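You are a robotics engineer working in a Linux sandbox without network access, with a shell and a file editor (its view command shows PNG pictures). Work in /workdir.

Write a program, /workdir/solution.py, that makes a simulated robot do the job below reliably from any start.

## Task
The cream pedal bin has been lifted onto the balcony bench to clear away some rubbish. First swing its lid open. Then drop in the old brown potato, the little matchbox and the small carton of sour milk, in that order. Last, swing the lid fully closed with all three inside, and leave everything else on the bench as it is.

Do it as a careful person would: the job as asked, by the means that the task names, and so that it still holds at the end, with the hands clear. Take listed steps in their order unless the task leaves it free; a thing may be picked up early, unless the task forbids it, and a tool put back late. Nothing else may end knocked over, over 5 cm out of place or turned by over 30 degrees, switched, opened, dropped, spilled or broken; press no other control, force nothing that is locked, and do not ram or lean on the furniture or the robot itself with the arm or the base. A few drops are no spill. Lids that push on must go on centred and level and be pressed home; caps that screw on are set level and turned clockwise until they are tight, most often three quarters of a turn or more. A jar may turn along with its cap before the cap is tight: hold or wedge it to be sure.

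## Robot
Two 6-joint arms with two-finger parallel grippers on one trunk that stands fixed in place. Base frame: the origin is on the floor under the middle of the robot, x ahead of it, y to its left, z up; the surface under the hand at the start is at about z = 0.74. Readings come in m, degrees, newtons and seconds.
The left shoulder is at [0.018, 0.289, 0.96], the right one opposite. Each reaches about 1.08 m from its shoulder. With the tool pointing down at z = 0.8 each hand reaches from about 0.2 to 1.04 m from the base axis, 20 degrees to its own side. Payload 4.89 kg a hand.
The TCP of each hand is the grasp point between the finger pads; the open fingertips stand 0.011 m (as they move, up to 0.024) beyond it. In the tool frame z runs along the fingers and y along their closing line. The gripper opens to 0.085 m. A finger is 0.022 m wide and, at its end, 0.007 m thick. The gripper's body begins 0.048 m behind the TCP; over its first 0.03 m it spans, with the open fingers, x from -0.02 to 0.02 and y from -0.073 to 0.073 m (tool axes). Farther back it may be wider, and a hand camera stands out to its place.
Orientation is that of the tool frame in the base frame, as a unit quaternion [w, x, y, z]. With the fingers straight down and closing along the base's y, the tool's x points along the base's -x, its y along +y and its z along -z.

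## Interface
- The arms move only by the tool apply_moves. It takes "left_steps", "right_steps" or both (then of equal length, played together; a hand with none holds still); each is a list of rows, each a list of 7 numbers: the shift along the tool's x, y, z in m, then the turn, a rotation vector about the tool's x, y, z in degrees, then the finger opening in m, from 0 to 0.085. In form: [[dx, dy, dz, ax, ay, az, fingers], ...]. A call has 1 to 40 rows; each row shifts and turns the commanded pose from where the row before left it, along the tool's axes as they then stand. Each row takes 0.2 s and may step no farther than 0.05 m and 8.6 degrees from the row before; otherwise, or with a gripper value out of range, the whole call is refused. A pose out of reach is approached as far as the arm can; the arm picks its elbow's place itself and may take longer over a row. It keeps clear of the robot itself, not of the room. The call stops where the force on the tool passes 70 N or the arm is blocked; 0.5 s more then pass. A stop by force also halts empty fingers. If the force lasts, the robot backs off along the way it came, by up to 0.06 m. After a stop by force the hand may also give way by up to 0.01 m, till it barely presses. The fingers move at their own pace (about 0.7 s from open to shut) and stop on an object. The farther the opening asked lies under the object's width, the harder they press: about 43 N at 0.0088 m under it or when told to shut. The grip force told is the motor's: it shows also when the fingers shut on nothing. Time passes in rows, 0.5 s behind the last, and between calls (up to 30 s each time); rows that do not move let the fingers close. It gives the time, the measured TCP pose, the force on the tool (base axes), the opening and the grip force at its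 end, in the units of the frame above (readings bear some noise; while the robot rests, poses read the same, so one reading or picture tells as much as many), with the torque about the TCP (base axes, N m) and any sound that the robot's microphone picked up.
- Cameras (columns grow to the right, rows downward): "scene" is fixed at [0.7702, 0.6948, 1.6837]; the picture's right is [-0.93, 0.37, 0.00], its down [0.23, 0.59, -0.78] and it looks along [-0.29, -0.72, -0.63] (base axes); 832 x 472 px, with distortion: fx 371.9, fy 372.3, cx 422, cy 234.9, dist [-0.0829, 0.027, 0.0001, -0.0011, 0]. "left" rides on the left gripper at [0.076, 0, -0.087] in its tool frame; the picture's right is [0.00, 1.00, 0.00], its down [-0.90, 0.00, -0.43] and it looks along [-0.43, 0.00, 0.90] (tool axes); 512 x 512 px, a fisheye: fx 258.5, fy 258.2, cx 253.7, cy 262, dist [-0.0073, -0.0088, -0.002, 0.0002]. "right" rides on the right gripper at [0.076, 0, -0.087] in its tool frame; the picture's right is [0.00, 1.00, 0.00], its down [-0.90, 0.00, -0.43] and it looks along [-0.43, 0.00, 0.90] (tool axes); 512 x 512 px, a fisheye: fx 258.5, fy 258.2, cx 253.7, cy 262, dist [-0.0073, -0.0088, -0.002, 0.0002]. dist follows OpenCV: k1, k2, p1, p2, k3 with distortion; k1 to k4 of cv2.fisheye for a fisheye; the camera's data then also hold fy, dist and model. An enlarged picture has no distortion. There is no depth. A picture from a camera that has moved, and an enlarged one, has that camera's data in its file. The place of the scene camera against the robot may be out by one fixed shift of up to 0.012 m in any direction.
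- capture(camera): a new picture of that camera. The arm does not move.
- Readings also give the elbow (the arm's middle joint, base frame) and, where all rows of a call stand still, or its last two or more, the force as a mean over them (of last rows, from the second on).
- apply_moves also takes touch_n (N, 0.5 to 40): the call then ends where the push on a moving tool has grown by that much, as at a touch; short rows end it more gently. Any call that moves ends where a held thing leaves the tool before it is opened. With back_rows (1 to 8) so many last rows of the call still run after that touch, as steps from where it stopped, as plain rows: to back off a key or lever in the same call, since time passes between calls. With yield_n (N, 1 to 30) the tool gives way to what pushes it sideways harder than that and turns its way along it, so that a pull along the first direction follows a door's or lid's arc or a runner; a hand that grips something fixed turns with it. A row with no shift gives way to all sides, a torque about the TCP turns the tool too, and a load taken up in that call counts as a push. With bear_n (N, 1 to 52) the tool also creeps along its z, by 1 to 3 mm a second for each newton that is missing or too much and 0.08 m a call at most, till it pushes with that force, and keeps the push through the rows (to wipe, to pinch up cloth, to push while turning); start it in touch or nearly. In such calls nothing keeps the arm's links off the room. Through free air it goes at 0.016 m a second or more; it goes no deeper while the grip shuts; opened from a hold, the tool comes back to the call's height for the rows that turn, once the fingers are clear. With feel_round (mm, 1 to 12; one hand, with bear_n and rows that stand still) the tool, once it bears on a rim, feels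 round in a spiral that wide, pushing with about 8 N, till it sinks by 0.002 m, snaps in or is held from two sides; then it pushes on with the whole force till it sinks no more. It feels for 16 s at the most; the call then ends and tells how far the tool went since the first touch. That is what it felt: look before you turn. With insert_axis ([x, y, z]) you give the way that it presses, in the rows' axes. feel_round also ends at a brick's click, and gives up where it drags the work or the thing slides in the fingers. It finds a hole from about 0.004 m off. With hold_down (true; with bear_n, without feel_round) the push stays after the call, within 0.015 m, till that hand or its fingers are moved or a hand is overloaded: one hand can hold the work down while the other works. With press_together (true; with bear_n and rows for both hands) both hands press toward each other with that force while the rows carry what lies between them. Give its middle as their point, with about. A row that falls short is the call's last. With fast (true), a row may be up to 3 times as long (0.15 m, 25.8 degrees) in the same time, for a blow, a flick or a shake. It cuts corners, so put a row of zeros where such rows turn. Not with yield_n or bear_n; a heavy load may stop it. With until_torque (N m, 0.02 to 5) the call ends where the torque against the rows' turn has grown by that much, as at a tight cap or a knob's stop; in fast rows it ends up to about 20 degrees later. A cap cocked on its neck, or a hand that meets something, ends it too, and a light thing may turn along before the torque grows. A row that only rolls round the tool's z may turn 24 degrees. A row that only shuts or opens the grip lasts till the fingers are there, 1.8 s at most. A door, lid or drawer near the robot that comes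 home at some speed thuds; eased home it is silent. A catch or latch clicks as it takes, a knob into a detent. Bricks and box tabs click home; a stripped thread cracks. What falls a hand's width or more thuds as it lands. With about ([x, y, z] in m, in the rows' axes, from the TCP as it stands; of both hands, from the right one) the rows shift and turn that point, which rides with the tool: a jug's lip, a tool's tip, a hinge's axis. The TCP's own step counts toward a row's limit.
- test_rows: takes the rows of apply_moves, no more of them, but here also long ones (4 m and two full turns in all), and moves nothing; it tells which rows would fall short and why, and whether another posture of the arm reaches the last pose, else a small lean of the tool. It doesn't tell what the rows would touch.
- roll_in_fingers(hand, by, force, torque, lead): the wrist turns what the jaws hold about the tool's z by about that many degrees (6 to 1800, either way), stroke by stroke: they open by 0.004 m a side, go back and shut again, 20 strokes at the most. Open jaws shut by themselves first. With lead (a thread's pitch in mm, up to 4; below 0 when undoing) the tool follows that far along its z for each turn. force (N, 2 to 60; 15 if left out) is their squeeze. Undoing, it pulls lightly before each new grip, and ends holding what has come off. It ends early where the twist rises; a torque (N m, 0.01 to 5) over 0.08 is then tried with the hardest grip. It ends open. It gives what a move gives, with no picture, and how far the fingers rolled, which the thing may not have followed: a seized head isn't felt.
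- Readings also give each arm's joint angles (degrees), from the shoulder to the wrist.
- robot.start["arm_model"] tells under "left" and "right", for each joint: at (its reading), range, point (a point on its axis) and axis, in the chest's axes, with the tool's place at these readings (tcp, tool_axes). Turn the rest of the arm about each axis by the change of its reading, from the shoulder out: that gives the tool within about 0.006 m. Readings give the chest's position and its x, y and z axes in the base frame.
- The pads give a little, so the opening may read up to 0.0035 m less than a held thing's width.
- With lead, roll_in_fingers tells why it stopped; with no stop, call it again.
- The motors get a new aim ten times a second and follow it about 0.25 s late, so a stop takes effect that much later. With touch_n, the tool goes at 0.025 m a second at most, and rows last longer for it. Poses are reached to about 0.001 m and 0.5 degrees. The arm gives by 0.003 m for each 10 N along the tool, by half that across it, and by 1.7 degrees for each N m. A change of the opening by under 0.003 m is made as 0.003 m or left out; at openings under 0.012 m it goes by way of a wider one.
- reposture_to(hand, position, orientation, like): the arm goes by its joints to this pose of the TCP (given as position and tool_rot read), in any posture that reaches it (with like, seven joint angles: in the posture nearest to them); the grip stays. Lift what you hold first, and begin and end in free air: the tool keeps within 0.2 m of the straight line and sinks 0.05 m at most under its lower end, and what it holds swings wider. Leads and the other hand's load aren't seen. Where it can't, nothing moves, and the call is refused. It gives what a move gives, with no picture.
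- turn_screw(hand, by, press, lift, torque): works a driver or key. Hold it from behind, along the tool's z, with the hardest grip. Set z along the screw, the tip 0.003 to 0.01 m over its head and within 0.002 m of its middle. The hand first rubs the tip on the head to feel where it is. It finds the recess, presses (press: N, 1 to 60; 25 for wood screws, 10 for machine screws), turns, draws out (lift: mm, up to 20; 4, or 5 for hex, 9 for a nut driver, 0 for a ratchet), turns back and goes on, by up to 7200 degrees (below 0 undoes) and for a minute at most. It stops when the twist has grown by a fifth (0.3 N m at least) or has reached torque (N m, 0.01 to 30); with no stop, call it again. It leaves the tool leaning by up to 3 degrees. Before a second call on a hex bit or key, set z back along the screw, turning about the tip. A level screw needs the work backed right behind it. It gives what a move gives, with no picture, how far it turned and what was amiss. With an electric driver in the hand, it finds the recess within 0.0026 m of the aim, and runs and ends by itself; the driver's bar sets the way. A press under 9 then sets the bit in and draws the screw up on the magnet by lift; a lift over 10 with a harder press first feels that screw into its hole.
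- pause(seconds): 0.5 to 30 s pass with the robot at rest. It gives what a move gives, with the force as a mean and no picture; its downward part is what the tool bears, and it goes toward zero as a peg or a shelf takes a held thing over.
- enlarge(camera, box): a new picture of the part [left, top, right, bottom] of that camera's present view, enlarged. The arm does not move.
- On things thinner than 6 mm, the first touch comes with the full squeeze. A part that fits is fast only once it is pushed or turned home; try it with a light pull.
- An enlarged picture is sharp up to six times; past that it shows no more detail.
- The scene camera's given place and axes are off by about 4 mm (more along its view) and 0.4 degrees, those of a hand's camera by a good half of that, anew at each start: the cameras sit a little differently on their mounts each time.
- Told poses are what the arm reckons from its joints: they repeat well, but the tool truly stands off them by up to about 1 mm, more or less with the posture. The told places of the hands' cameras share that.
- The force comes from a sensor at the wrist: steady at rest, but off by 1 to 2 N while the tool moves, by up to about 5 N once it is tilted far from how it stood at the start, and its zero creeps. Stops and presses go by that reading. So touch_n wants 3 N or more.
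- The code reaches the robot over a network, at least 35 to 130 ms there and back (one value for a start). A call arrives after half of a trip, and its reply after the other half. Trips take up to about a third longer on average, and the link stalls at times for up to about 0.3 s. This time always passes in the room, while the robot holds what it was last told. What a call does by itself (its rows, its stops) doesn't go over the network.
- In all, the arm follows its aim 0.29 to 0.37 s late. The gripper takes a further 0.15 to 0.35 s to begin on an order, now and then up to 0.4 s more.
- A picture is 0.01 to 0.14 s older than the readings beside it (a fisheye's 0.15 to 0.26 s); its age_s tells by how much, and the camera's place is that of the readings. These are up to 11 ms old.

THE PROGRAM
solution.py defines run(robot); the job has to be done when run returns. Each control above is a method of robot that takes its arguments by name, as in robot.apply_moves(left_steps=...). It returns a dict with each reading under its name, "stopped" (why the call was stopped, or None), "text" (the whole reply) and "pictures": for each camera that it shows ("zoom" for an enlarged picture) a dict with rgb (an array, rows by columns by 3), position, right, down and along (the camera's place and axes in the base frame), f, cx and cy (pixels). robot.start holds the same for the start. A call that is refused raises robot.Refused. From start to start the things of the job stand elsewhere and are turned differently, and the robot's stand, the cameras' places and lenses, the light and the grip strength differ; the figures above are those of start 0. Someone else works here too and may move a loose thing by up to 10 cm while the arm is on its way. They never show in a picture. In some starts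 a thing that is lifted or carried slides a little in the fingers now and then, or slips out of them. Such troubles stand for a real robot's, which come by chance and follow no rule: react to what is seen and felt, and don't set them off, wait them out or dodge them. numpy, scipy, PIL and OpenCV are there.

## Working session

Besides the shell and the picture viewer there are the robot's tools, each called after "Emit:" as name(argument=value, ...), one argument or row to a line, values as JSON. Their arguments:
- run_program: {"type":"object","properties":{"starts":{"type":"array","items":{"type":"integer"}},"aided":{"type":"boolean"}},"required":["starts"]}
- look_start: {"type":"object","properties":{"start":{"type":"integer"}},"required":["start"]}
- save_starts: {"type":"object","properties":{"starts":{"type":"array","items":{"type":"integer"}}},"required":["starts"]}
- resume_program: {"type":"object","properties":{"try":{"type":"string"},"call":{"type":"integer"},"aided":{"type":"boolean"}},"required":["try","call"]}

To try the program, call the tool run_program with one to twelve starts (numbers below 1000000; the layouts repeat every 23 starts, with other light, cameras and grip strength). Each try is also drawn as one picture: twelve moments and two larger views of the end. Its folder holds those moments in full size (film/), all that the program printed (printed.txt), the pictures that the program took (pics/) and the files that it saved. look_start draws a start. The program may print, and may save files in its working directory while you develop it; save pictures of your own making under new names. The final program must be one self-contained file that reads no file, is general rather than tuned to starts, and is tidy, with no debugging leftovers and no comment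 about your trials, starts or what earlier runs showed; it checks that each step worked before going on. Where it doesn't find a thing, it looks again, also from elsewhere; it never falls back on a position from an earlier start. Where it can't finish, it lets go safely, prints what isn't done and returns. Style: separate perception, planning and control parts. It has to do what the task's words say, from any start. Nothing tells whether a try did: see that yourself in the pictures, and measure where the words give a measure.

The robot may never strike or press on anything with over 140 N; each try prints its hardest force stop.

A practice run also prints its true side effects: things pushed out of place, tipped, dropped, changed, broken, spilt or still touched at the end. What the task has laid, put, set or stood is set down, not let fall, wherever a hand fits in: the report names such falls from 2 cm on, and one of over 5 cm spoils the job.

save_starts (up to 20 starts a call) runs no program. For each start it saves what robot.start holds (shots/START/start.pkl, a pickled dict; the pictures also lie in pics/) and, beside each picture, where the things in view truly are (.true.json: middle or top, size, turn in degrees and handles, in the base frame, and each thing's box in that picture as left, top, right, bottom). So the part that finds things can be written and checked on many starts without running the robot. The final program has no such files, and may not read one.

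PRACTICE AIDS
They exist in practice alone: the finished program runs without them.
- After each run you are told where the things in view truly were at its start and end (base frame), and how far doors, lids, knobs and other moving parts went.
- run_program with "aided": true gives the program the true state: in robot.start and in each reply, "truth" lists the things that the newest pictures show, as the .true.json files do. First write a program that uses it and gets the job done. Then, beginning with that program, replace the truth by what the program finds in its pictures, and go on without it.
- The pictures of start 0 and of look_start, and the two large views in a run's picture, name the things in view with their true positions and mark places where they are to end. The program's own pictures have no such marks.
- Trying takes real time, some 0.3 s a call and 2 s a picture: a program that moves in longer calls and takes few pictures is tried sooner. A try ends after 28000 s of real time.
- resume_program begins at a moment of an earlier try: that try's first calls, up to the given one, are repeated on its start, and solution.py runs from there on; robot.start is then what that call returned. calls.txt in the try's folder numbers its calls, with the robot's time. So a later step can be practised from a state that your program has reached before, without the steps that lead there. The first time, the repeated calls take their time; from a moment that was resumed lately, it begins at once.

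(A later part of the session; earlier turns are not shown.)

Emit:
run_program(
  starts=[2,3,4,6],
  aided=true,
)

```text
start 2: the program ran to its end; ended at 354 s after 99 calls; force stops 0; side effects: none; picture: runs/011_start2/film.png
truly, at the start (base frame, m): pedal bin lid middle [0.652, 0.069, 1.103], turned to -0.0 degrees (shut 0.0, open 94.0); potato middle [0.373, 0.003, 0.766], turned 59.0 degrees; pedal bin middle [0.653, 0.069, 0.912], turned -94.0 degrees; matches box middle [0.403, 0.267, 0.748], turned -148.0 degrees; milk box middle [0.483, -0.269, 0.795], turned 43.0 degrees
truly, at the end (base frame, m): pedal bin lid middle [0.652, 0.069, 1.103], turned to -0.0 degrees (shut 0.0, open 94.0); pedal bin middle [0.653, 0.069, 0.912], turned -94.0 degrees; stone bean mill runner stone middle [0.55, -0.85, 0.941], turned to 0.0 degrees (shut 0.0, open 360.0)
truly, parts that move: pedal bin lid turns from 0 (shut) to 94 (open) degrees: -0 at the start, -0 to 94 on the way, -0 at the end; peg ring sixth ring peg turns from 0 (shut) to 24 (open) degrees: -0 at the start, -0 to -0 on the way, -0 at the end; peg ring seventh ring peg turns from 0 (shut) to 24 (open) degrees: -0 at the start, -0 to -0 on the way, -0 at the end; stone bean mill runner stone turns from 0 (shut) to 360 (open) degrees: 0 at the start, 0 to 0 on the way, 0 at the end; peg ring fifth ring peg turns from 0 (shut) to 24 (open) degrees: -0 at the start, -0 to -0 on the way, -0 at the end; pedal turns from 0 (shut) to 6 (open) degrees: -0 at the start, -0 to -0 on the way, -0 at the end; peg ring fourth ring peg turns from 0 (shut) to 24 (open) degrees: -0 at the start, -0 to -0 on the way, -0 at the end; second balcony window slides from 0 (shut) to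 588 (open) mm: 0 at the start, 0 to 0 on the way, 0 at the end
Done: all three are in the bin and its lid is shut.

start 3: the program ran to its end; ended at 0 s after 0 calls; force stops 0; side effects: none; picture: runs/011_start3/film.png
truly, at the start (base frame, m): pedal bin lid middle [0.686, 0.165, 1.103], turned to -0.0 degrees (shut 0.0, open 94.0); potato middle [0.282, 0.052, 0.766], turned -125.0 degrees; pedal bin middle [0.685, 0.164, 0.912], turned 147.0 degrees; matches box middle [0.377, 0.387, 0.748], turned -64.0 degrees; milk box middle [0.447, -0.124, 0.795], turned 159.0 degrees
truly, at the end (base frame, m): pedal bin lid middle [0.686, 0.165, 1.103], turned to -0.0 degrees (shut 0.0, open 94.0); potato middle [0.282, 0.052, 0.766], turned -125.0 degrees; pedal bin middle [0.685, 0.164, 0.912], turned 147.0 degrees; matches box middle [0.377, 0.387, 0.748], turned -64.0 degrees; milk box middle [0.447, -0.124, 0.795], turned 159.0 degrees
truly, parts that move: pedal bin lid turns from 0 (shut) to 94 (open) degrees: -0 at the start, -0 to -0 on the way, -0 at the end
n survey
    views += self.look((self.edge + behind, y, EYE_Z), (self.edge + 0.5 * behind + 0.15, 0.85 * y, BENCH_Z),
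             ~~~~~~~~~^^^^^^^^^^^^^^^^^^^^^^^^^^^^^^^^^^^^^^^^^^^^^^^^^^^^^^^^^^^^^^^^^^^^^^^^^^^^^^^^^^^^^^
                       hands=[hand])
                       ^^^^^^^^^^^^^
  File "solution.py", line 1239, in look
    option = self.go(options)
  File "solution.py", line 1545, in w
    r = fn(self, *a, **k); show(self, r, *a); return r
                           ~~~~^^^^^^^^^^^^^
  File "solution.py", line 1564, in _go
    if r is None: _log('  #%d NO WAY' % j.link.n)
                                        ^^^^^^^^
AttributeError: 'Link' object has no attribute 'n'

start 4: the program ran to its end; ended at 359 s after 102 calls; force stops 0; side effects: none; picture: runs/011_start4/film.png
truly, at the start (base frame, m): pedal bin lid middle [0.558, 0.147, 1.103], turned to -0.0 degrees (shut 0.0, open 94.0); potato middle [0.527, -0.127, 0.766], turned 80.0 degrees; pedal bin middle [0.559, 0.147, 0.912], turned -85.0 degrees; matches box middle [0.616, 0.373, 0.748], turned -131.0 degrees; milk box middle [0.503, -0.272, 0.795], turned 157.0 degrees
truly, at the end (base frame, m): pedal bin lid middle [0.558, 0.147, 1.103], turned to -0.0 degrees (shut 0.0, open 94.0); pedal bin middle [0.559, 0.147, 0.912], turned -85.0 degrees
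truly, parts that move: pedal bin lid turns from 0 (shut) to 94 (open) degrees: -0 at the start, -0 to 94 on the way, -0 at the end; peg ring fifth ring peg turns from 0 (shut) to 24 (open) degrees: -0 at the start, -0 to -0 on the way, -0 at the end; peg ring sixth ring peg turns from 0 (shut) to 24 (open) degrees: -0 at the start, -0 to -0 on the way, -0 at the end; peg ring fourth ring peg turns from 0 (shut) to 24 (open) degrees: -0 at the start, -0 to -0 on the way, -0 at the end; peg ring seventh ring peg turns from 0 (shut) to 24 (open) degrees: -0 at the start, -0 to -0 on the way, -0 at the end; pedal turns from 0 (shut) to 6 (open) degrees: -0 at the start, -0 to -0 on the way, -0 at the end; second balcony window slides from 0 (shut) to 588 (open) mm: 0 at the start, 0 to 0 on the way, 0 at the end; iron heat dial turns from 0 (shut) to 270 (open) degrees: 0 at the start, 0 to 0 on the way, 0 at the end
Done: all three are in the bin and its lid is shut.

start 6: the program ran to its end; ended at 408 s after 118 calls; force stops 0; side effects: none; picture: runs/011_start6/film.png
truly, at the start (base frame, m): pedal bin lid middle [0.624, 0.109, 1.103], turned to -0.0 degrees (shut 0.0, open 94.0); potato middle [0.398, -0.087, 0.766], turned 78.0 degrees; pedal bin middle [0.624, 0.11, 0.912], turned -4.0 degrees; matches box middle [0.597, 0.324, 0.748], turned -13.0 degrees; milk box middle [0.297, -0.283, 0.795], turned 163.0 degrees
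truly, at the end (base frame, m): pedal bin lid middle [0.624, 0.109, 1.103], turned to -0.0 degrees (shut 0.0, open 94.0); pedal bin middle [0.624, 0.11, 0.912], turned -4.0 degrees; stone bean mill runner stone middle [0.55, -0.8, 0.941], turned to 0.0 degrees (shut 0.0, open 360.0); iron heat dial middle [0.43, 0.545, 0.819], turned to 0.0 degrees (shut 0.0, open 270.0)
truly, parts that move: pedal bin lid turns from 0 (shut) to 94 (open) degrees: -0 at the start, -0 to 91.5 on the way, -0 at the end; peg ring sixth ring peg turns from 0 (shut) to 24 (open) degrees: -0 at the start, -0 to -0 on the way, -0 at the end; peg ring seventh ring peg turns from 0 (shut) to 24 (open) degrees: -0 at the start, -0 to -0 on the way, -0 at the end; iron heat dial turns from 0 (shut) to 270 (open) degrees: 0 at the start, 0 to 0 on the way, 0 at the end; stone bean mill runner stone turns from 0 (shut) to 360 (open) degrees: 0 at the start, 0 to 0 on the way, 0 at the end; pedal turns from 0 (shut) to 6 (open) degrees: -0 at the start, -0 to -0 on the way, -0 at the end
Done: all three are in the bin and its lid is shut.
```

```bash
cd /workdir && for s in 2 4 6; do echo "== $s"; cat runs/011_start$s/log.txt | cut -c1-200; done; ls runs/011_start6
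```

```text
== 2
  find potato 9 ([0.368, 0.0, 0.766], 48, 'm0.80', ([-5.0, -3.0, 0.0], -11)) 
  find matchbox 9 ([0.401, 0.266, 0.748], 33, 'm0.75', ([-2.0, -1.0, 0.0], 1)) 
  find milk carton 9 ([0.479, -0.272, 0.795], 45, 'm0.92', ([-4.0, -3.0, 0.0], 2)) 
bin 2 [0.652, 0.068, 176.0, 0.0] ('err', [-0.8, -0.5, 0.0, 0.0])
   #22 MOVED clothes peg [0.578, -0.292, 0.749] 90.0 -> [0.604, -0.281, 0.749] 91.0 0 tcp [0.3606, 0.6198, 1.2505] [0.5914, -0.304, 1.1202]
   #22 MOVED clothes peg [0.604, -0.281, 0.749] 91.0 -> [0.629, -0.283, 0.749] 92.0 0 tcp [0.3606, 0.6198, 1.2505] [0.5914, -0.304, 1.1202]
   #22 MOVED clothes peg [0.629, -0.283, 0.749] 92.0 -> [0.604, -0.352, 0.749] 89.0 0 tcp [0.3606, 0.6198, 1.2505] [0.5914, -0.304, 1.1202]
   #22 MOVED clothes peg [0.604, -0.352, 0.749] 89.0 -> [0.579, -0.36, 0.749] 91.0 0 tcp [0.3606, 0.6198, 1.2505] [0.5914, -0.304, 1.1202]
   #22 MOVED clothes peg [0.579, -0.36, 0.749] 91.0 -> [0.629, -0.354, 0.749] 91.0 0 tcp [0.3606, 0.6198, 1.2505] [0.5914, -0.304, 1.1202]
   #22 MOVED clothes peg [0.629, -0.354, 0.749] 91.0 -> [0.655, -0.289, 0.749] 88.0 0 tcp [0.3606, 0.6198, 1.2505] [0.5914, -0.304, 1.1202]
   #22 MOVED clothes peg [0.655, -0.289, 0.749] 88.0 -> [0.579, -0.224, 0.749] 89.0 0 tcp [0.3606, 0.6198, 1.2505] [0.5914, -0.304, 1.1202]
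   #22 MOVED clothes peg [0.579, -0.224, 0.749] 89.0 -> [0.654, -0.359, 0.749] 90.0 0 tcp [0.3606, 0.6198, 1.2505] [0.5914, -0.304, 1.1202]
   #22 MOVED clothes peg [0.654, -0.359, 0.749] 90.0 -> [0.681, -0.283, 0.749] 92.0 0 tcp [0.3606, 0.6198, 1.2505] [0.5914, -0.304, 1.1202]
   #23 MOVED clothes peg [0.681, -0.283, 0.749] 92.0 -> [0.604, -0.21, 0.749] 89.0 0 tcp [0.3605, 0.6199, 1.2506] [0.4713, 0.014, 1.0931]
   #23 MOVED clothes peg [0.604, -0.21, 0.749] 89.0 -> [0.579, -0.224, 0.749] 89.0 0 tcp [0.3605, 0.6199, 1.2506] [0.4713, 0.014, 1.0931]
   #23 MOVED clothes peg [0.579, -0.224, 0.749] 89.0 -> [0.629, -0.215, 0.749] 90.0 0 tcp [0.3605, 0.6199, 1.2506] [0.4713, 0.014, 1.0931]
  #23 Swing right merit 0.069 Swing(shut=array([60.,  0.]), open=array([ 60., -10.]), flip=-1)
   #24 MOVED clothes peg [0.629, -0.215, 0.749] 90.0 -> [0.579, -0.224, 0.749] 89.0 0 tcp [0.3605, 0.6199, 1.2506] [0.4713, 0.014, 1.0931]
bin 2 [0.652, 0.069, 175.5, 92.0] ('err', [-0.8, 0.1, -0.5, 0.2])
   #36 MOVED clothes peg [0.579, -0.224, 0.749] 89.0 -> [0.35, -0.25, 0.745] 120.0 0 tcp [0.3675, -0.0025, 0.8782] [0.36, -0.6203, 1.2495]
   #36 MOVED clothes peg [0.35, -0.25, 0.745] 120.0 -> [0.579, -0.224, 0.749] 89.0 0 tcp [0.3675, -0.0025, 0.8782] [0.36, -0.6203, 1.2495]
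   #36 MOVED clothes peg [0.579, -0.224, 0.749] 89.0 -> [0.604, -0.21, 0.749] 89.0 0 tcp [0.3675, -0.0025, 0.8782] [0.36, -0.6203, 1.2495]
   #36 MOVED clothes peg [0.604, -0.21, 0.749] 89.0 -> [0.629, -0.215, 0.749] 90.0 0 tcp [0.3675, -0.0025, 0.8782] [0.36, -0.6203, 1.2495]
   #36 MOVED clothes peg [0.629, -0.215, 0.749] 90.0 -> [0.578, -0.292, 0.749] 90.0 0 tcp [0.3675, -0.0025, 0.8782] [0.36, -0.6203, 1.2495]
   #36 MOVED clothes peg [0.578, -0.292, 0.749] 90.0 -> [0.655, -0.217, 0.749] 91.0 0 tcp [0.3675, -0.0025, 0.8782] [0.36, -0.6203, 1.2495]
   #36 MOVED clothes peg [0.655, -0.217, 0.749] 91.0 -> [0.604, -0.281, 0.749] 91.0 0 tcp [0.3675, -0.0025, 0.8782] [0.36, -0.6203, 1.2495]
   #36 MOVED clothes peg [0.604, -0.281, 0.749] 91.0 -> [0.68, -0.211, 0.749] 90.0 0 tcp [0.3675, -0.0025, 0.8782] [0.36, -0.6203, 1.2495]
   #36 MOVED clothes peg [0.68, -0.211, 0.749] 90.0 -> [0.629, -0.283, 0.749] 92.0 0 tcp [0.3675, -0.0025, 0.8782] [0.36, -0.6203, 1.2495]
  #36 Grasp left merit 0.044 tilt 0 w 0.058 o 0.085
   #37 MOVED clothes peg [0.629, -0.283, 0.749] 92.0 -> [0.35, -0.25, 0.745] 120.0 0 tcp [0.3675, -0.0025, 0.8782] [0.36, -0.6203, 1.2495]
   #37 MOVED clothes peg [0.35, -0.25, 0.745] 120.0 -> [0.579, -0.224, 0.749] 89.0 0 tcp [0.3675, -0.0025, 0.8782] [0.36, -0.6203, 1.2495]
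   #37 MOVED clothes peg [0.579, -0.224, 0.749] 89.0 -> [0.629, -0.215, 0.749] 90.0 0 tcp [0.3675, -0.0025, 0.8782] [0.36, -0.6203, 1.2495]
   #37 MOVED clothes peg [0.629, -0.215, 0.749] 90.0 -> [0.578, -0.292, 0.749] 90.0 0 tcp [0.3675, -0.0025, 0.8782] [0.36, -0.6203, 1.2495]
   #37 MOVED clothes peg [0.578, -0.292, 0.749] 90.0 -> [0.655, -0.217, 0.749] 91.0 0 tcp [0.3675, -0.0025, 0.8782] [0.36, -0.6203, 1.2495]
   #37 MOVED clothes peg [0.655, -0.217, 0.749] 91.0 -> [0.604, -0.281, 0.749] 91.0 0 tcp [0.3675, -0.0025, 0.8782] [0.36, -0.6203, 1.2495]
   #37 MOVED clothes peg [0.604, -0.281, 0.749] 91.0 -> [0.68, -0.211, 0.749] 90.0 0 tcp [0.3675, -0.0025, 0.8782] [0.36, -0.6203, 1.2495]
   #37 MOVED clothes peg [0.68, -0.211, 0.749] 90.0 -> [0.629, -0.283, 0.749] 92.0 0 tcp [0.3675, -0.0025, 0.8782] [0.36, -0.6203, 1.2495]
   #37 MOVED clothes peg [0.629, -0.283, 0.749] 92.0 -> [0.655, -0.289, 0.749] 88.0 0 tcp [0.3675, -0.0025, 0.8782] [0.36, -0.6203, 1.2495]
  find potato 1 ([0.369, 0.0, 0.766], 48, 'm0.88', ([-4.0, -3.0, 0.0], -11)) 
   #38 MOVED clothes peg [0.655, -0.289, 0.749] 88.0 -> [0.35, -0.25, 0.745] 120.0 0 tcp [0.3689, -0.0003, 0.8764] [0.36, -0.6203, 1.2495]
   #38 MOVED clothes peg [0.35, -0.25, 0.745] 120.0 -> [0.579, -0.224, 0.749] 89.0 0 tcp [0.3689, -0.0003, 0.8764] [0.36, -0.6203, 1.2495]
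   #38 MOVED clothes peg [0.579, -0.224, 0.749] 89.0 -> [0.629, -0.215, 0.749] 90.0 0 tcp [0.3689, -0.0003, 0.8764] [0.36, -0.6203, 1.2495]
   #38 MOVED clothes peg [0.629, -0.215, 0.749] 90.0 -> [0.578, -0.292, 0.749] 90.0 0 tcp [0.3689, -0.0003, 0.8764] [0.36, -0.6203, 1.2495]
   #38 MOVED clothes peg [0.578, -0.292, 0.749] 90.0 -> [0.655, -0.217, 0.749] 91.0 0 tcp [0.3689, -0.0003, 0.8764] [0.36, -0.6203, 1.2495]
   #38 MOVED clothes peg [0.655, -0.217, 0.749] 91.0 -> [0.604, -0.281, 0.749] 91.0 0 tcp [0.3689, -0.0003, 0.8764] [0.36, -0.6203, 1.2495]
   #38 MOVED clothes peg [0.604, -0.281, 0.749] 91.0 -> [0.68, -0.211, 0.749] 90.0 0 tcp [0.3689, -0.0003, 0.8764] [0.36, -0.6203, 1.2495]
   #38 MOVED clothes peg [0.68, -0.211, 0.749] 90.0 -> [0.629, -0.283, 0.749] 92.0 0 tcp [0.3689, -0.0003, 0.8764] [0.36, -0.6203, 1.2495]
   #38 MOVED clothes peg [0.629, -0.283, 0.749] 92.0 -> [0.655, -0.289, 0.749] 88.0 0 tcp [0.3689, -0.0003, 0.8764] [0.36, -0.6203, 1.2495]
   #39 MOVED clothes peg [0.655, -0.289, 0.749] 88.0 -> [0.35, -0.25, 0.745] 120.0 0 tcp [0.3687, 0.0, 0.7664] [0.3601, -0.6203, 1.2494]
   #39 MOVED clothes peg [0.35, -0.25, 0.745] 120.0 -> [0.579, -0.224, 0.749] 89.0 0 tcp [0.3687, 0.0, 0.7664] [0.3601, -0.6203, 1.2494]
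   #39 MOVED clothes peg [0.579, -0.224, 0.749] 89.0 -> [0.629, -0.215, 0.749] 90.0 0 tcp [0.3687, 0.0, 0.7664] [0.3601, -0.6203, 1.2494]
   #39 MOVED clothes peg [0.629, -0.215, 0.749] 90.0 -> [0.578, -0.292, 0.749] 90.0 0 tcp [0.3687, 0.0, 0.7664] [0.3601, -0.6203, 1.2494]
   #39 MOVED clothes peg [0.578, -0.292, 0.749] 90.0 -> [0.655, -0.217, 0.749] 91.0 0 tcp [0.3687, 0.0, 0.7664] [0.3601, -0.6203, 1.2494]
   #39 MOVED clothes peg [0.655, -0.217, 0.749] 91.0 -> [0.604, -0.281, 0.749] 91.0 0 tcp [0.3687, 0.0, 0.7664] [0.3601, -0.6203, 1.2494]
   #39 MOVED clothes peg [0.604, -0.281, 0.749] 91.0 -> [0.68, -0.211, 0.749] 90.0 0 tcp [0.3687, 0.0, 0.7664] [0.3601, -0.6203, 1.2494]
   #39 MOVED clothes peg [0.68, -0.211, 0.749] 90.0 -> [0.629, -0.283, 0.749] 92.0 0 tcp [0.3687, 0.0, 0.7664] [0.3601, -0.6203, 1.2494]
   #39 MOVED clothes peg [0.629, -0.283, 0.749] 92.0 -> [0.655, -0.289, 0.749] 88.0 0 tcp [0.3687, 0.0, 0.7664] [0.3601, -0.6203, 1.2494]
   #40 MOVED clothes peg [0.655, -0.289, 0.749] 88.0 -> [0.35, -0.25, 0.745] 120.0 0 tcp [0.3688, 0.0, 0.7666] [0.36, -0.6203, 1.2495]
   #40 MOVED clothes peg [0.35, -0.25, 0.745] 120.0 -> [0.579, -0.224, 0.749] 89.0 0 tcp [0.3688, 0.0, 0.7666] [0.36, -0.6203, 1.2495]
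   #40 MOVED clothes peg [0.579, -0.224, 0.749] 89.0 -> [0.629, -0.215, 0.749] 90.0 0 tcp [0.3688, 0.0, 0.7666] [0.36, -0.6203, 1.2495]
   #40 MOVED clothes peg [0.629, -0.215, 0.749] 90.0 -> [0.578, -0.292, 0.749] 90.0 0 tcp [0.3688, 0.0, 0.7666] [0.36, -0.6203, 1.2495]
   #40 MOVED clothes peg [0.578, -0.292, 0.749] 90.0 -> [0.655, -0.217, 0.749] 91.0 0 tcp [0.3688, 0.0, 0.7666] [0.36, -0.6203, 1.2495]
   #40 MOVED clothes peg [0.655, -0.217, 0.749] 91.0 -> [0.604, -0.281, 0.749] 91.0 0 tcp [0.3688, 0.0, 0.7666] [0.36, -0.6203, 1.2495]
   #40 MOVED clothes peg [0.604, -0.281, 0.749] 91.0 -> [0.68, -0.211, 0.749] 90.0 0 tcp [0.3688, 0.0, 0.7666] [0.36, -0.6203, 1.2495]
   #40 MOVED clothes peg [0.68, -0.211, 0.749] 90.0 -> [0.629, -0.283, 0.749] 92.0 0 tcp [0.3688, 0.0, 0.7666] [0.36, -0.6203, 1.2495]
   #40 MOVED clothes peg [0.629, -0.283, 0.749] 92.0 -> [0.655, -0.289, 0.749] 88.0 0 tcp [0.3688, 0.0, 0.7666] [0.36, -0.6203, 1.2495]
  #40 grip True ask 0.0460 0.0568 29.1
   #41 MOVED potato [0.372, 0.004, 0.766] 60.0 -> [0.372, 0.004, 0.876] 60.0 0 tcp [0.3683, 0.0006, 0.8759] [0.3601, -0.6203, 1.2494]
   #41 MOVED clothes peg [0.655, -0.289, 0.749] 88.0 -> [0.35, -0.25, 0.745] 120.0 0 tcp [0.3683, 0.0006, 0.8759] [0.3601, -0.6203, 1.2494]
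   #41 MOVED clothes peg [0.35, -0.25, 0.745] 120.0 -> [0.579, -0.224, 0.749] 89.0 0 tcp [0.3683, 0.0006, 0.8759] [0.3601, -0.6203, 1.2494]
   #41 MOVED clothes peg [0.579, -0.224, 0.749] 89.0 -> [0.629, -0.215, 0.749] 90.0 0 tcp [0.3683, 0.0006, 0.8759] [0.3601, -0.6203, 1.2494]
   #41 MOVED clothes peg [0.629, -0.215, 0.749] 90.0 -> [0.578, -0.292, 0.749] 90.0 0 tcp [0.3683, 0.0006, 0.8759] [0.3601, -0.6203, 1.2494]
   #41 MOVED clothes peg [0.578, -0.292, 0.749] 90.0 -> [0.655, -0.217, 0.749] 91.0 0 tcp [0.3683, 0.0006, 0.8759] [0.3601, -0.6203, 1.2494]
   #41 MOVED clothes peg [0.655, -0.217, 0.749] 91.0 -> [0.604, -0.281, 0.749] 91.0 0 tcp [0.3683, 0.0006, 0.8759] [0.3601, -0.6203, 1.2494]
   #41 MOVED clothes peg [0.604, -0.281, 0.749] 91.0 -> [0.68, -0.211, 0.749] 90.0 0 tcp [0.3683, 0.0006, 0.8759] [0.3601, -0.6203, 1.2494]
   #41 MOVED clothes peg [0.68, -0.211, 0.749] 90.0 -> [0.629, -0.283, 0.749] 92.0 0 tcp [0.3683, 0.0006, 0.8759] [0.3601, -0.6203, 1.2494]
   #41 MOVED clothes peg [0.629, -0.283, 0.749] 92.0 -> [0.655, -0.289, 0.749] 88.0 0 tcp [0.3683, 0.0006, 0.8759] [0.3601, -0.6203, 1.2494]
   #42 MOVED potato [0.372, 0.004, 0.876] 60.0 -> [0.627, 0.086, 1.162] 136.0 1 tcp [0.6303, 0.0815, 1.1649] [0.36, -0.6203, 1.2495]
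  #42 Drop left merit 0.153 [0.632, 0.081, 0.915]
   #44 MOVED potato [0.628, 0.086, 1.162] 136.0 -> [0.629, 0.086, 0.911] 136.0 1 tcp [0.6313, 0.0813, 0.9142] [0.3601, -0.6203, 1.2494]
   #44 MOVED clothes peg [0.655, -0.289, 0.749] 88.0 -> [0.604, -0.21, 0.749] 89.0 0 tcp [0.6313, 0.0813, 0.9142] [0.3601, -0.6203, 1.2494]
   #44 MOVED clothes peg [0.604, -0.21, 0.749] 89.0 -> [0.68, -0.211, 0.749] 90.0 0 tcp [0.6313, 0.0813, 0.9142] [0.3601, -0.6203, 1.2494]
   #44 MOVED clothes peg [0.68, -0.211, 0.749] 90.0 -> [0.629, -0.215, 0.749] 90.0 0 tcp [0.6313, 0.0813, 0.9142] [0.3601, -0.6203, 1.2494]
   #44 MOVED clothes peg [0.629, -0.215, 0.749] 90.0 -> [0.655, -0.217, 0.749] 91.0 0 tcp [0.6313, 0.0813, 0.9142] [0.3601, -0.6203, 1.2494]
   #44 MOVED clothes peg [0.655, -0.217, 0.749] 91.0 -> [0.579, -0.224, 0.749] 89.0 0 tcp [0.6313, 0.0813, 0.9142] [0.3601, -0.6203, 1.2494]
   #44 MOVED clothes peg [0.579, -0.224, 0.749] 89.0 -> [0.604, -0.281, 0.749] 91.0 0 tcp [0.6313, 0.0813, 0.9142] [0.3601, -0.6203, 1.2494]
   #44 MOVED clothes peg [0.604, -0.281, 0.749] 91.0 -> [0.629, -0.283, 0.749] 92.0 0 tcp [0.6313, 0.0813, 0.9142] [0.3601, -0.6203, 1.2494]
   #44 MOVED clothes peg [0.629, -0.283, 0.749] 92.0 -> [0.681, -0.283, 0.749] 92.0 0 tcp [0.6313, 0.0813, 0.9142] [0.3601, -0.6203, 1.2494]
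  #44 release 0.0559 27.3 [0.2, 0.9, -1.6]
   #45 MOVED potato [0.629, 0.086, 0.911] 136.0 -> [0.629, 0.085, 0.79] 139.0 0 tcp [0.6313, 0.0813, 0.9142] [0.36, -0.6203, 1.2495]
   #45 MOVED clothes peg [0.681, -0.283, 0.749] 92.0 -> [0.604, -0.21, 0.749] 89.0 0 tcp [0.6313, 0.0813, 0.9142] [0.36, -0.6203, 1.2495]
   #45 MOVED clothes peg [0.604, -0.21, 0.749] 89.0 -> [0.68, -0.211, 0.749] 90.0 0 tcp [0.6313, 0.0813, 0.9142] [0.36, -0.6203, 1.2495]
   #45 MOVED clothes peg [0.68, -0.211, 0.749] 90.0 -> [0.629, -0.215, 0.749] 90.0 0 tcp [0.6313, 0.0813, 0.9142] [0.36, -0.6203, 1.2495]
   #45 MOVED clothes peg [0.629, -0.215, 0.749] 90.0 -> [0.655, -0.217, 0.749] 91.0 0 tcp [0.6313, 0.0813, 0.9142] [0.36, -0.6203, 1.2495]
   #45 MOVED clothes peg [0.655, -0.217, 0.749] 91.0 -> [0.579, -0.224, 0.749] 89.0 0 tcp [0.6313, 0.0813, 0.9142] [0.36, -0.6203, 1.2495]
   #45 MOVED clothes peg [0.579, -0.224, 0.749] 89.0 -> [0.604, -0.281, 0.749] 91.0 0 tcp [0.6313, 0.0813, 0.9142] [0.36, -0.6203, 1.2495]
   #45 MOVED clothes peg [0.604, -0.281, 0.749] 91.0 -> [0.629, -0.283, 0.749] 92.0 0 tcp [0.6313, 0.0813, 0.9142] [0.36, -0.6203, 1.2495]
   #45 MOVED clothes peg [0.629, -0.283, 0.749] 92.0 -> [0.681, -0.283, 0.749] 92.0 0 tcp [0.6313, 0.0813, 0.9142] [0.36, -0.6203, 1.2495]
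   #45  ['heard: thud'] [0.6313, 0.0813, 0.9142] [0.36, -0.6203, 1.2495]
bin 2 [0.652, 0.069, 176.0, 94.0] ('err', [-0.7, -0.4, 0.0, 0.0])
  added True 210
   #52 MOVED spring onion pot [0.73, 0.32, 0.919] 90.0 -> [0.73, 0.56, 0.92] 90.0 0 tcp [0.4024, 0.2677, 0.8753] [0.36, -0.6203, 1.2495]
  #52 Grasp left merit 0.044 tilt 0 w 0.036 o 0.066
   #53 MOVED spring onion pot [0.73, 0.56, 0.92] 90.0 -> [0.73, 0.32, 0.919] 90.0 0 tcp [0.4024, 0.2677, 0.8753] [0.36, -0.6203, 1.2495]
   #53 MOVED spring onion pot [0.73, 0.32, 0.919] 90.0 -> [0.73, 0.56, 0.92] 90.0 0 tcp [0.4024, 0.2677, 0.8753] [0.36, -0.6203, 1.2495]
  find matchbox 1 ([0.401, 0.265, 0.748], 33, 'm0.84', ([-2.0, -2.0, 0.0], 1)) 
   #54 MOVED spring onion pot [0.73, 0.56, 0.92] 90.0 -> [0.73, 0.32, 0.919] 90.0 0 tcp [0.4011, 0.2653, 0.875] [0.36, -0.6203, 1.2495]
   #54 MOVED spring onion pot [0.73, 0.32, 0.919] 90.0 -> [0.73, 0.56, 0.92] 90.0 0 tcp [0.4011, 0.2653, 0.875] [0.36, -0.6203, 1.2495]
   #55 MOVED spring onion pot [0.73, 0.56, 0.92] 90.0 -> [0.73, 0.32, 0.919] 90.0 0 tcp [0.4015, 0.2654, 0.7656] [0.36, -0.6203, 1.2495]
   #55 MOVED spring onion pot [0.73, 0.32, 0.919] 90.0 -> [0.73, 0.56, 0.92] 90.0 0 tcp [0.4015, 0.2654, 0.7656] [0.36, -0.6203, 1.2495]
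   #56 MOVED spring onion pot [0.73, 0.56, 0.92] 90.0 -> [0.73, 0.32, 0.919] 90.0 0 tcp [0.4015, 0.2654, 0.7657] [0.36, -0.6204, 1.2494]
   #56 MOVED spring onion pot [0.73, 0.32, 0.919] 90.0 -> [0.73, 0.56, 0.92] 90.0 0 tcp [0.4015, 0.2654, 0.7657] [0.36, -0.6204, 1.2494]
  #56 grip True ask 0.0290 0.0355 17.8
   #57 MOVED matches box [0.404, 0.266, 0.748] -147.0 -> [0.403, 0.266, 0.857] -147.0 0 tcp [0.4006, 0.2645, 0.8746] [0.36, -0.6203, 1.2494]
   #57 MOVED spring onion pot [0.73, 0.56, 0.92] 90.0 -> [0.73, 0.32, 0.919] 90.0 0 tcp [0.4006, 0.2645, 0.8746] [0.36, -0.6203, 1.2494]
   #57 MOVED spring onion pot [0.73, 0.32, 0.919] 90.0 -> [0.73, 0.56, 0.92] 90.0 0 tcp [0.4006, 0.2645, 0.8746] [0.36, -0.6203, 1.2494]
   #58 MOVED matches box [0.403, 0.266, 0.857] -147.0 -> [0.631, 0.084, 1.144] -60.0 0 tcp [0.6319, 0.082, 1.161] [0.36, -0.6204, 1.2495]
   #58 MOVED spring onion pot [0.73, 0.56, 0.92] 90.0 -> [0.73, 0.32, 0.919] 90.0 0 tcp [0.6319, 0.082, 1.161] [0.36, -0.6204, 1.2495]
< truncated lines 121-638 >
... tilt 19 w 0.060 o 0.085
   #89 MOVED clothes peg [0.629, -0.165, 0.749] 90.0 -> [0.35, -0.2, 0.745] 120.0 0 tcp [0.3584, 0.6203, 1.2502] [0.3312, -0.2848, 0.9259]
   #89 MOVED clothes peg [0.35, -0.2, 0.745] 120.0 -> [0.579, -0.31, 0.749] 91.0 0 tcp [0.3584, 0.6203, 1.2502] [0.3312, -0.2848, 0.9259]
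   #89 MOVED clothes peg [0.579, -0.31, 0.749] 91.0 -> [0.604, -0.302, 0.749] 89.0 0 tcp [0.3584, 0.6203, 1.2502] [0.3312, -0.2848, 0.9259]
   #89 MOVED clothes peg [0.604, -0.302, 0.749] 89.0 -> [0.604, -0.231, 0.749] 91.0 0 tcp [0.3584, 0.6203, 1.2502] [0.3312, -0.2848, 0.9259]
   #89 MOVED clothes peg [0.604, -0.231, 0.749] 91.0 -> [0.629, -0.304, 0.749] 91.0 0 tcp [0.3584, 0.6203, 1.2502] [0.3312, -0.2848, 0.9259]
   #89 MOVED clothes peg [0.629, -0.304, 0.749] 91.0 -> [0.604, -0.16, 0.749] 89.0 0 tcp [0.3584, 0.6203, 1.2502] [0.3312, -0.2848, 0.9259]
   #89 MOVED clothes peg [0.604, -0.16, 0.749] 89.0 -> [0.63, -0.232, 0.749] 92.0 0 tcp [0.3584, 0.6203, 1.2502] [0.3312, -0.2848, 0.9259]
   #89 MOVED clothes peg [0.63, -0.232, 0.749] 92.0 -> [0.629, -0.165, 0.749] 90.0 0 tcp [0.3584, 0.6203, 1.2502] [0.3312, -0.2848, 0.9259]
  find milk carton 1 ([0.298, -0.285, 0.795], 162, 'm0.95', ([1.0, -2.0, 0.0], -1)) 
   #90 MOVED clothes peg [0.629, -0.165, 0.749] 90.0 -> [0.35, -0.2, 0.745] 120.0 0 tcp [0.3585, 0.6202, 1.2502] [0.3344, -0.2831, 0.9259]
   #90 MOVED clothes peg [0.35, -0.2, 0.745] 120.0 -> [0.579, -0.31, 0.749] 91.0 0 tcp [0.3585, 0.6202, 1.2502] [0.3344, -0.2831, 0.9259]
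   #90 MOVED clothes peg [0.579, -0.31, 0.749] 91.0 -> [0.604, -0.302, 0.749] 89.0 0 tcp [0.3585, 0.6202, 1.2502] [0.3344, -0.2831, 0.9259]
   #90 MOVED clothes peg [0.604, -0.302, 0.749] 89.0 -> [0.604, -0.231, 0.749] 91.0 0 tcp [0.3585, 0.6202, 1.2502] [0.3344, -0.2831, 0.9259]
   #90 MOVED clothes peg [0.604, -0.231, 0.749] 91.0 -> [0.629, -0.304, 0.749] 91.0 0 tcp [0.3585, 0.6202, 1.2502] [0.3344, -0.2831, 0.9259]
   #90 MOVED clothes peg [0.629, -0.304, 0.749] 91.0 -> [0.604, -0.16, 0.749] 89.0 0 tcp [0.3585, 0.6202, 1.2502] [0.3344, -0.2831, 0.9259]
   #90 MOVED clothes peg [0.604, -0.16, 0.749] 89.0 -> [0.63, -0.232, 0.749] 92.0 0 tcp [0.3585, 0.6202, 1.2502] [0.3344, -0.2831, 0.9259]
   #90 MOVED clothes peg [0.63, -0.232, 0.749] 92.0 -> [0.629, -0.165, 0.749] 90.0 0 tcp [0.3585, 0.6202, 1.2502] [0.3344, -0.2831, 0.9259]
   #91 MOVED clothes peg [0.629, -0.165, 0.749] 90.0 -> [0.35, -0.2, 0.745] 120.0 0 tcp [0.3585, 0.6202, 1.2502] [0.2972, -0.285, 0.822]
   #91 MOVED clothes peg [0.35, -0.2, 0.745] 120.0 -> [0.579, -0.31, 0.749] 91.0 0 tcp [0.3585, 0.6202, 1.2502] [0.2972, -0.285, 0.822]
   #91 MOVED clothes peg [0.579, -0.31, 0.749] 91.0 -> [0.604, -0.302, 0.749] 89.0 0 tcp [0.3585, 0.6202, 1.2502] [0.2972, -0.285, 0.822]
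   #91 MOVED clothes peg [0.604, -0.302, 0.749] 89.0 -> [0.604, -0.231, 0.749] 91.0 0 tcp [0.3585, 0.6202, 1.2502] [0.2972, -0.285, 0.822]
   #91 MOVED clothes peg [0.604, -0.231, 0.749] 91.0 -> [0.604, -0.16, 0.749] 89.0 0 tcp [0.3585, 0.6202, 1.2502] [0.2972, -0.285, 0.822]
   #91 MOVED clothes peg [0.604, -0.16, 0.749] 89.0 -> [0.629, -0.304, 0.749] 91.0 0 tcp [0.3585, 0.6202, 1.2502] [0.2972, -0.285, 0.822]
   #91 MOVED clothes peg [0.629, -0.304, 0.749] 91.0 -> [0.63, -0.232, 0.749] 92.0 0 tcp [0.3585, 0.6202, 1.2502] [0.2972, -0.285, 0.822]
   #91 MOVED clothes peg [0.63, -0.232, 0.749] 92.0 -> [0.629, -0.165, 0.749] 90.0 0 tcp [0.3585, 0.6202, 1.2502] [0.2972, -0.285, 0.822]
   #92 MOVED clothes peg [0.629, -0.165, 0.749] 90.0 -> [0.35, -0.2, 0.745] 120.0 0 tcp [0.3585, 0.6203, 1.2502] [0.2998, -0.2853, 0.8247]
   #92 MOVED clothes peg [0.35, -0.2, 0.745] 120.0 -> [0.579, -0.31, 0.749] 91.0 0 tcp [0.3585, 0.6203, 1.2502] [0.2998, -0.2853, 0.8247]
   #92 MOVED clothes peg [0.579, -0.31, 0.749] 91.0 -> [0.604, -0.302, 0.749] 89.0 0 tcp [0.3585, 0.6203, 1.2502] [0.2998, -0.2853, 0.8247]
   #92 MOVED clothes peg [0.604, -0.302, 0.749] 89.0 -> [0.604, -0.231, 0.749] 91.0 0 tcp [0.3585, 0.6203, 1.2502] [0.2998, -0.2853, 0.8247]
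   #92 MOVED clothes peg [0.604, -0.231, 0.749] 91.0 -> [0.604, -0.16, 0.749] 89.0 0 tcp [0.3585, 0.6203, 1.2502] [0.2998, -0.2853, 0.8247]
   #92 MOVED clothes peg [0.604, -0.16, 0.749] 89.0 -> [0.629, -0.304, 0.749] 91.0 0 tcp [0.3585, 0.6203, 1.2502] [0.2998, -0.2853, 0.8247]
   #92 MOVED clothes peg [0.629, -0.304, 0.749] 91.0 -> [0.63, -0.232, 0.749] 92.0 0 tcp [0.3585, 0.6203, 1.2502] [0.2998, -0.2853, 0.8247]
   #92 MOVED clothes peg [0.63, -0.232, 0.749] 92.0 -> [0.629, -0.165, 0.749] 90.0 0 tcp [0.3585, 0.6203, 1.2502] [0.2998, -0.2853, 0.8247]
  #92 grip True ask 0.0530 0.066 33.1
   #93 MOVED milk box [0.297, -0.283, 0.798] 161.0 -> [0.327, -0.28, 0.892] 160.0 15 tcp [0.3585, 0.6202, 1.2502] [0.3344, -0.2831, 0.9224]
   #93 MOVED clothes peg [0.629, -0.165, 0.749] 90.0 -> [0.35, -0.2, 0.745] 120.0 0 tcp [0.3585, 0.6202, 1.2502] [0.3344, -0.2831, 0.9224]
   #93 MOVED clothes peg [0.35, -0.2, 0.745] 120.0 -> [0.579, -0.31, 0.749] 91.0 0 tcp [0.3585, 0.6202, 1.2502] [0.3344, -0.2831, 0.9224]
   #93 MOVED clothes peg [0.579, -0.31, 0.749] 91.0 -> [0.604, -0.302, 0.749] 89.0 0 tcp [0.3585, 0.6202, 1.2502] [0.3344, -0.2831, 0.9224]
   #93 MOVED clothes peg [0.604, -0.302, 0.749] 89.0 -> [0.604, -0.231, 0.749] 91.0 0 tcp [0.3585, 0.6202, 1.2502] [0.3344, -0.2831, 0.9224]
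   #93 MOVED clothes peg [0.604, -0.231, 0.749] 91.0 -> [0.629, -0.304, 0.749] 91.0 0 tcp [0.3585, 0.6202, 1.2502] [0.3344, -0.2831, 0.9224]
   #93 MOVED clothes peg [0.629, -0.304, 0.749] 91.0 -> [0.604, -0.16, 0.749] 89.0 0 tcp [0.3585, 0.6202, 1.2502] [0.3344, -0.2831, 0.9224]
   #93 MOVED clothes peg [0.604, -0.16, 0.749] 89.0 -> [0.63, -0.232, 0.749] 92.0 0 tcp [0.3585, 0.6202, 1.2502] [0.3344, -0.2831, 0.9224]
   #93 MOVED clothes peg [0.63, -0.232, 0.749] 92.0 -> [0.629, -0.165, 0.749] 90.0 0 tcp [0.3585, 0.6202, 1.2502] [0.3344, -0.2831, 0.9224]
   #94 MOVED milk box [0.327, -0.28, 0.892] 160.0 -> [0.595, 0.105, 1.188] -95.0 8 tcp [0.3585, 0.6203, 1.2502] [0.5978, 0.1026, 1.219]
  #94 Drop right merit 0.140 [0.603, 0.108, 0.915]
   #96 MOVED milk box [0.595, 0.105, 1.188] -95.0 -> [0.599, 0.109, 0.883] -95.0 8 tcp [0.3586, 0.6203, 1.2501] [0.6019, 0.1071, 0.9146]
   #96 MOVED clothes peg [0.629, -0.165, 0.749] 90.0 -> [0.604, -0.16, 0.749] 89.0 0 tcp [0.3586, 0.6203, 1.2501] [0.6019, 0.1071, 0.9146]
   #96 MOVED clothes peg [0.604, -0.16, 0.749] 89.0 -> [0.629, -0.165, 0.749] 90.0 0 tcp [0.3586, 0.6203, 1.2501] [0.6019, 0.1071, 0.9146]
   #96 MOVED clothes peg [0.629, -0.165, 0.749] 90.0 -> [0.655, -0.167, 0.749] 91.0 0 tcp [0.3586, 0.6203, 1.2501] [0.6019, 0.1071, 0.9146]
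   #96 MOVED clothes peg [0.655, -0.167, 0.749] 91.0 -> [0.68, -0.161, 0.749] 90.0 0 tcp [0.3586, 0.6203, 1.2501] [0.6019, 0.1071, 0.9146]
   #96 MOVED clothes peg [0.68, -0.161, 0.749] 90.0 -> [0.579, -0.174, 0.749] 89.0 0 tcp [0.3586, 0.6203, 1.2501] [0.6019, 0.1071, 0.9146]
   #96 MOVED clothes peg [0.579, -0.174, 0.749] 89.0 -> [0.604, -0.231, 0.749] 91.0 0 tcp [0.3586, 0.6203, 1.2501] [0.6019, 0.1071, 0.9146]
   #96 MOVED clothes peg [0.604, -0.231, 0.749] 91.0 -> [0.63, -0.232, 0.749] 92.0 0 tcp [0.3586, 0.6203, 1.2501] [0.6019, 0.1071, 0.9146]
   #96 MOVED clothes peg [0.63, -0.232, 0.749] 92.0 -> [0.681, -0.232, 0.749] 92.0 0 tcp [0.3586, 0.6203, 1.2501] [0.6019, 0.1071, 0.9146]
  #96 release 0.0595 30.5 [0.4, -0.9, -2.9]
   #97 MOVED milk box [0.599, 0.109, 0.883] -95.0 -> [0.595, 0.107, 0.872] -96.0 0 tcp [0.3585, 0.6202, 1.2502] [0.6021, 0.1072, 0.9151]
   #97 MOVED clothes peg [0.681, -0.232, 0.749] 92.0 -> [0.604, -0.16, 0.749] 89.0 0 tcp [0.3585, 0.6202, 1.2502] [0.6021, 0.1072, 0.9151]
   #97 MOVED clothes peg [0.604, -0.16, 0.749] 89.0 -> [0.629, -0.165, 0.749] 90.0 0 tcp [0.3585, 0.6202, 1.2502] [0.6021, 0.1072, 0.9151]
   #97 MOVED clothes peg [0.629, -0.165, 0.749] 90.0 -> [0.655, -0.167, 0.749] 91.0 0 tcp [0.3585, 0.6202, 1.2502] [0.6021, 0.1072, 0.9151]
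   #97 MOVED clothes peg [0.655, -0.167, 0.749] 91.0 -> [0.68, -0.161, 0.749] 90.0 0 tcp [0.3585, 0.6202, 1.2502] [0.6021, 0.1072, 0.9151]
   #97 MOVED clothes peg [0.68, -0.161, 0.749] 90.0 -> [0.579, -0.174, 0.749] 89.0 0 tcp [0.3585, 0.6202, 1.2502] [0.6021, 0.1072, 0.9151]
   #97 MOVED clothes peg [0.579, -0.174, 0.749] 89.0 -> [0.604, -0.231, 0.749] 91.0 0 tcp [0.3585, 0.6202, 1.2502] [0.6021, 0.1072, 0.9151]
   #97 MOVED clothes peg [0.604, -0.231, 0.749] 91.0 -> [0.63, -0.232, 0.749] 92.0 0 tcp [0.3585, 0.6202, 1.2502] [0.6021, 0.1072, 0.9151]
   #97 MOVED clothes peg [0.63, -0.232, 0.749] 92.0 -> [0.681, -0.232, 0.749] 92.0 0 tcp [0.3585, 0.6202, 1.2502] [0.6021, 0.1072, 0.9151]
bin 2 [0.623, 0.111, 266.0, 93.0] ('err', [-0.9, 1.4, 0.0, 1.5])
  added True 1551
  #104 Swing right merit 0.069 Swing(shut=array([-70.,   0.]), open=array([-70., -10.]), flip=-1)
   #108 MOVED clothes peg [0.681, -0.232, 0.749] 92.0 -> [0.604, -0.16, 0.749] 89.0 0 tcp [0.3585, 0.6202, 1.2502] [0.5877, -0.0344, 1.0907]
   #108 MOVED clothes peg [0.604, -0.16, 0.749] 89.0 -> [0.629, -0.165, 0.749] 90.0 0 tcp [0.3585, 0.6202, 1.2502] [0.5877, -0.0344, 1.0907]
   #108 MOVED clothes peg [0.629, -0.165, 0.749] 90.0 -> [0.655, -0.167, 0.749] 91.0 0 tcp [0.3585, 0.6202, 1.2502] [0.5877, -0.0344, 1.0907]
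   #108 MOVED clothes peg [0.655, -0.167, 0.749] 91.0 -> [0.68, -0.161, 0.749] 90.0 0 tcp [0.3585, 0.6202, 1.2502] [0.5877, -0.0344, 1.0907]
   #108 MOVED clothes peg [0.68, -0.161, 0.749] 90.0 -> [0.604, -0.231, 0.749] 91.0 0 tcp [0.3585, 0.6202, 1.2502] [0.5877, -0.0344, 1.0907]
   #108 MOVED clothes peg [0.604, -0.231, 0.749] 91.0 -> [0.63, -0.232, 0.749] 92.0 0 tcp [0.3585, 0.6202, 1.2502] [0.5877, -0.0344, 1.0907]
   #108 MOVED clothes peg [0.63, -0.232, 0.749] 92.0 -> [0.655, -0.239, 0.749] 88.0 0 tcp [0.3585, 0.6202, 1.2502] [0.5877, -0.0344, 1.0907]
   #108 MOVED clothes peg [0.655, -0.239, 0.749] 88.0 -> [0.681, -0.232, 0.749] 92.0 0 tcp [0.3585, 0.6202, 1.2502] [0.5877, -0.0344, 1.0907]
   #108 MOVED clothes peg [0.681, -0.232, 0.749] 92.0 -> [0.604, -0.302, 0.749] 89.0 0 tcp [0.3585, 0.6202, 1.2502] [0.5877, -0.0344, 1.0907]
   #108  ['heard: thud'] [0.3585, 0.6202, 1.2502] [0.5877, -0.0344, 1.0907]
   #109 MOVED clothes peg [0.604, -0.302, 0.749] 89.0 -> [0.604, -0.16, 0.749] 89.0 0 tcp [0.3585, 0.6202, 1.2502] [0.5876, -0.0344, 1.0907]
   #109 MOVED clothes peg [0.604, -0.16, 0.749] 89.0 -> [0.629, -0.165, 0.749] 90.0 0 tcp [0.3585, 0.6202, 1.2502] [0.5876, -0.0344, 1.0907]
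   #109 MOVED clothes peg [0.629, -0.165, 0.749] 90.0 -> [0.655, -0.167, 0.749] 91.0 0 tcp [0.3585, 0.6202, 1.2502] [0.5876, -0.0344, 1.0907]
   #109 MOVED clothes peg [0.655, -0.167, 0.749] 91.0 -> [0.68, -0.161, 0.749] 90.0 0 tcp [0.3585, 0.6202, 1.2502] [0.5876, -0.0344, 1.0907]
   #109 MOVED clothes peg [0.68, -0.161, 0.749] 90.0 -> [0.604, -0.231, 0.749] 91.0 0 tcp [0.3585, 0.6202, 1.2502] [0.5876, -0.0344, 1.0907]
   #109 MOVED clothes peg [0.604, -0.231, 0.749] 91.0 -> [0.63, -0.232, 0.749] 92.0 0 tcp [0.3585, 0.6202, 1.2502] [0.5876, -0.0344, 1.0907]
   #109 MOVED clothes peg [0.63, -0.232, 0.749] 92.0 -> [0.655, -0.239, 0.749] 88.0 0 tcp [0.3585, 0.6202, 1.2502] [0.5876, -0.0344, 1.0907]
   #109 MOVED clothes peg [0.655, -0.239, 0.749] 88.0 -> [0.681, -0.232, 0.749] 92.0 0 tcp [0.3585, 0.6202, 1.2502] [0.5876, -0.0344, 1.0907]
   #109 MOVED clothes peg [0.681, -0.232, 0.749] 92.0 -> [0.604, -0.302, 0.749] 89.0 0 tcp [0.3585, 0.6202, 1.2502] [0.5876, -0.0344, 1.0907]
   #110 MOVED clothes peg [0.604, -0.302, 0.749] 89.0 -> [0.604, -0.16, 0.749] 89.0 0 tcp [0.3585, 0.6202, 1.2502] [0.5383, -0.0494, 1.0912]
   #110 MOVED clothes peg [0.604, -0.16, 0.749] 89.0 -> [0.629, -0.165, 0.749] 90.0 0 tcp [0.3585, 0.6202, 1.2502] [0.5383, -0.0494, 1.0912]
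   #110 MOVED clothes peg [0.629, -0.165, 0.749] 90.0 -> [0.655, -0.167, 0.749] 91.0 0 tcp [0.3585, 0.6202, 1.2502] [0.5383, -0.0494, 1.0912]
   #110 MOVED clothes peg [0.655, -0.167, 0.749] 91.0 -> [0.68, -0.161, 0.749] 90.0 0 tcp [0.3585, 0.6202, 1.2502] [0.5383, -0.0494, 1.0912]
   #110 MOVED clothes peg [0.68, -0.161, 0.749] 90.0 -> [0.604, -0.231, 0.749] 91.0 0 tcp [0.3585, 0.6202, 1.2502] [0.5383, -0.0494, 1.0912]
   #110 MOVED clothes peg [0.604, -0.231, 0.749] 91.0 -> [0.63, -0.232, 0.749] 92.0 0 tcp [0.3585, 0.6202, 1.2502] [0.5383, -0.0494, 1.0912]
   #110 MOVED clothes peg [0.63, -0.232, 0.749] 92.0 -> [0.655, -0.239, 0.749] 88.0 0 tcp [0.3585, 0.6202, 1.2502] [0.5383, -0.0494, 1.0912]
   #110 MOVED clothes peg [0.655, -0.239, 0.749] 88.0 -> [0.681, -0.232, 0.749] 92.0 0 tcp [0.3585, 0.6202, 1.2502] [0.5383, -0.0494, 1.0912]
   #110 MOVED clothes peg [0.681, -0.232, 0.749] 92.0 -> [0.35, -0.2, 0.745] 120.0 0 tcp [0.3585, 0.6202, 1.2502] [0.5383, -0.0494, 1.0912]
   #111 MOVED clothes peg [0.35, -0.2, 0.745] 120.0 -> [0.604, -0.16, 0.749] 89.0 0 tcp [0.3585, 0.6202, 1.2502] [0.5385, -0.0494, 1.0911]
   #111 MOVED clothes peg [0.604, -0.16, 0.749] 89.0 -> [0.629, -0.165, 0.749] 90.0 0 tcp [0.3585, 0.6202, 1.2502] [0.5385, -0.0494, 1.0911]
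   #111 MOVED clothes peg [0.629, -0.165, 0.749] 90.0 -> [0.655, -0.167, 0.749] 91.0 0 tcp [0.3585, 0.6202, 1.2502] [0.5385, -0.0494, 1.0911]
   #111 MOVED clothes peg [0.655, -0.167, 0.749] 91.0 -> [0.68, -0.161, 0.749] 90.0 0 tcp [0.3585, 0.6202, 1.2502] [0.5385, -0.0494, 1.0911]
   #111 MOVED clothes peg [0.68, -0.161, 0.749] 90.0 -> [0.604, -0.231, 0.749] 91.0 0 tcp [0.3585, 0.6202, 1.2502] [0.5385, -0.0494, 1.0911]
   #111 MOVED clothes peg [0.604, -0.231, 0.749] 91.0 -> [0.63, -0.232, 0.749] 92.0 0 tcp [0.3585, 0.6202, 1.2502] [0.5385, -0.0494, 1.0911]
   #111 MOVED clothes peg [0.63, -0.232, 0.749] 92.0 -> [0.655, -0.239, 0.749] 88.0 0 tcp [0.3585, 0.6202, 1.2502] [0.5385, -0.0494, 1.0911]
   #111 MOVED clothes peg [0.655, -0.239, 0.749] 88.0 -> [0.681, -0.232, 0.749] 92.0 0 tcp [0.3585, 0.6202, 1.2502] [0.5385, -0.0494, 1.0911]
   #111 MOVED clothes peg [0.681, -0.232, 0.749] 92.0 -> [0.35, -0.2, 0.745] 120.0 0 tcp [0.3585, 0.6202, 1.2502] [0.5385, -0.0494, 1.0911]
bin 2 [0.624, 0.109, 266.0, 0.0] ('err', [-0.1, -1.1, 0.0, 0.0])
>> Done: all three are in the bin and its lid is shut.
cpu 54
calls.txt
film
film.png
log.txt
pics
printed.txt
solution.py
view_003_survey.pkl
view_005_survey.pkl
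view_007_survey.pkl
view_009_survey.pkl
view_012_survey.pkl
view_014_survey.pkl
view_016_survey.pkl
view_018_measure_bin.pkl
view_020_measure_bin.pkl
view_024_bin_has_moved.pkl
view_032_measure_bin.pkl
view_034_measure_bin.pkl
view_036_pick_up.pkl
view_043_bin_has_moved.pkl
view_049_measure_bin.pkl
view_051_measure_bin.pkl
view_054_pick_up.pkl
view_060_bin_has_moved.pkl
view_066_measure_bin.pkl
view_068_measure_bin.pkl
view_071_pick_up.pkl
view_073_survey.pkl
view_075_survey.pkl
view_077_survey.pkl
view_079_survey.pkl
view_082_survey.pkl
view_084_survey.pkl
view_086_survey.pkl
view_089_pick_up.pkl
view_095_bin_has_moved.pkl
view_101_measure_bin.pkl
view_103_measure_bin.pkl
view_105_bin_has_moved.pkl
view_114_measure_bin.pkl
view_116_measure_bin.pkl
```

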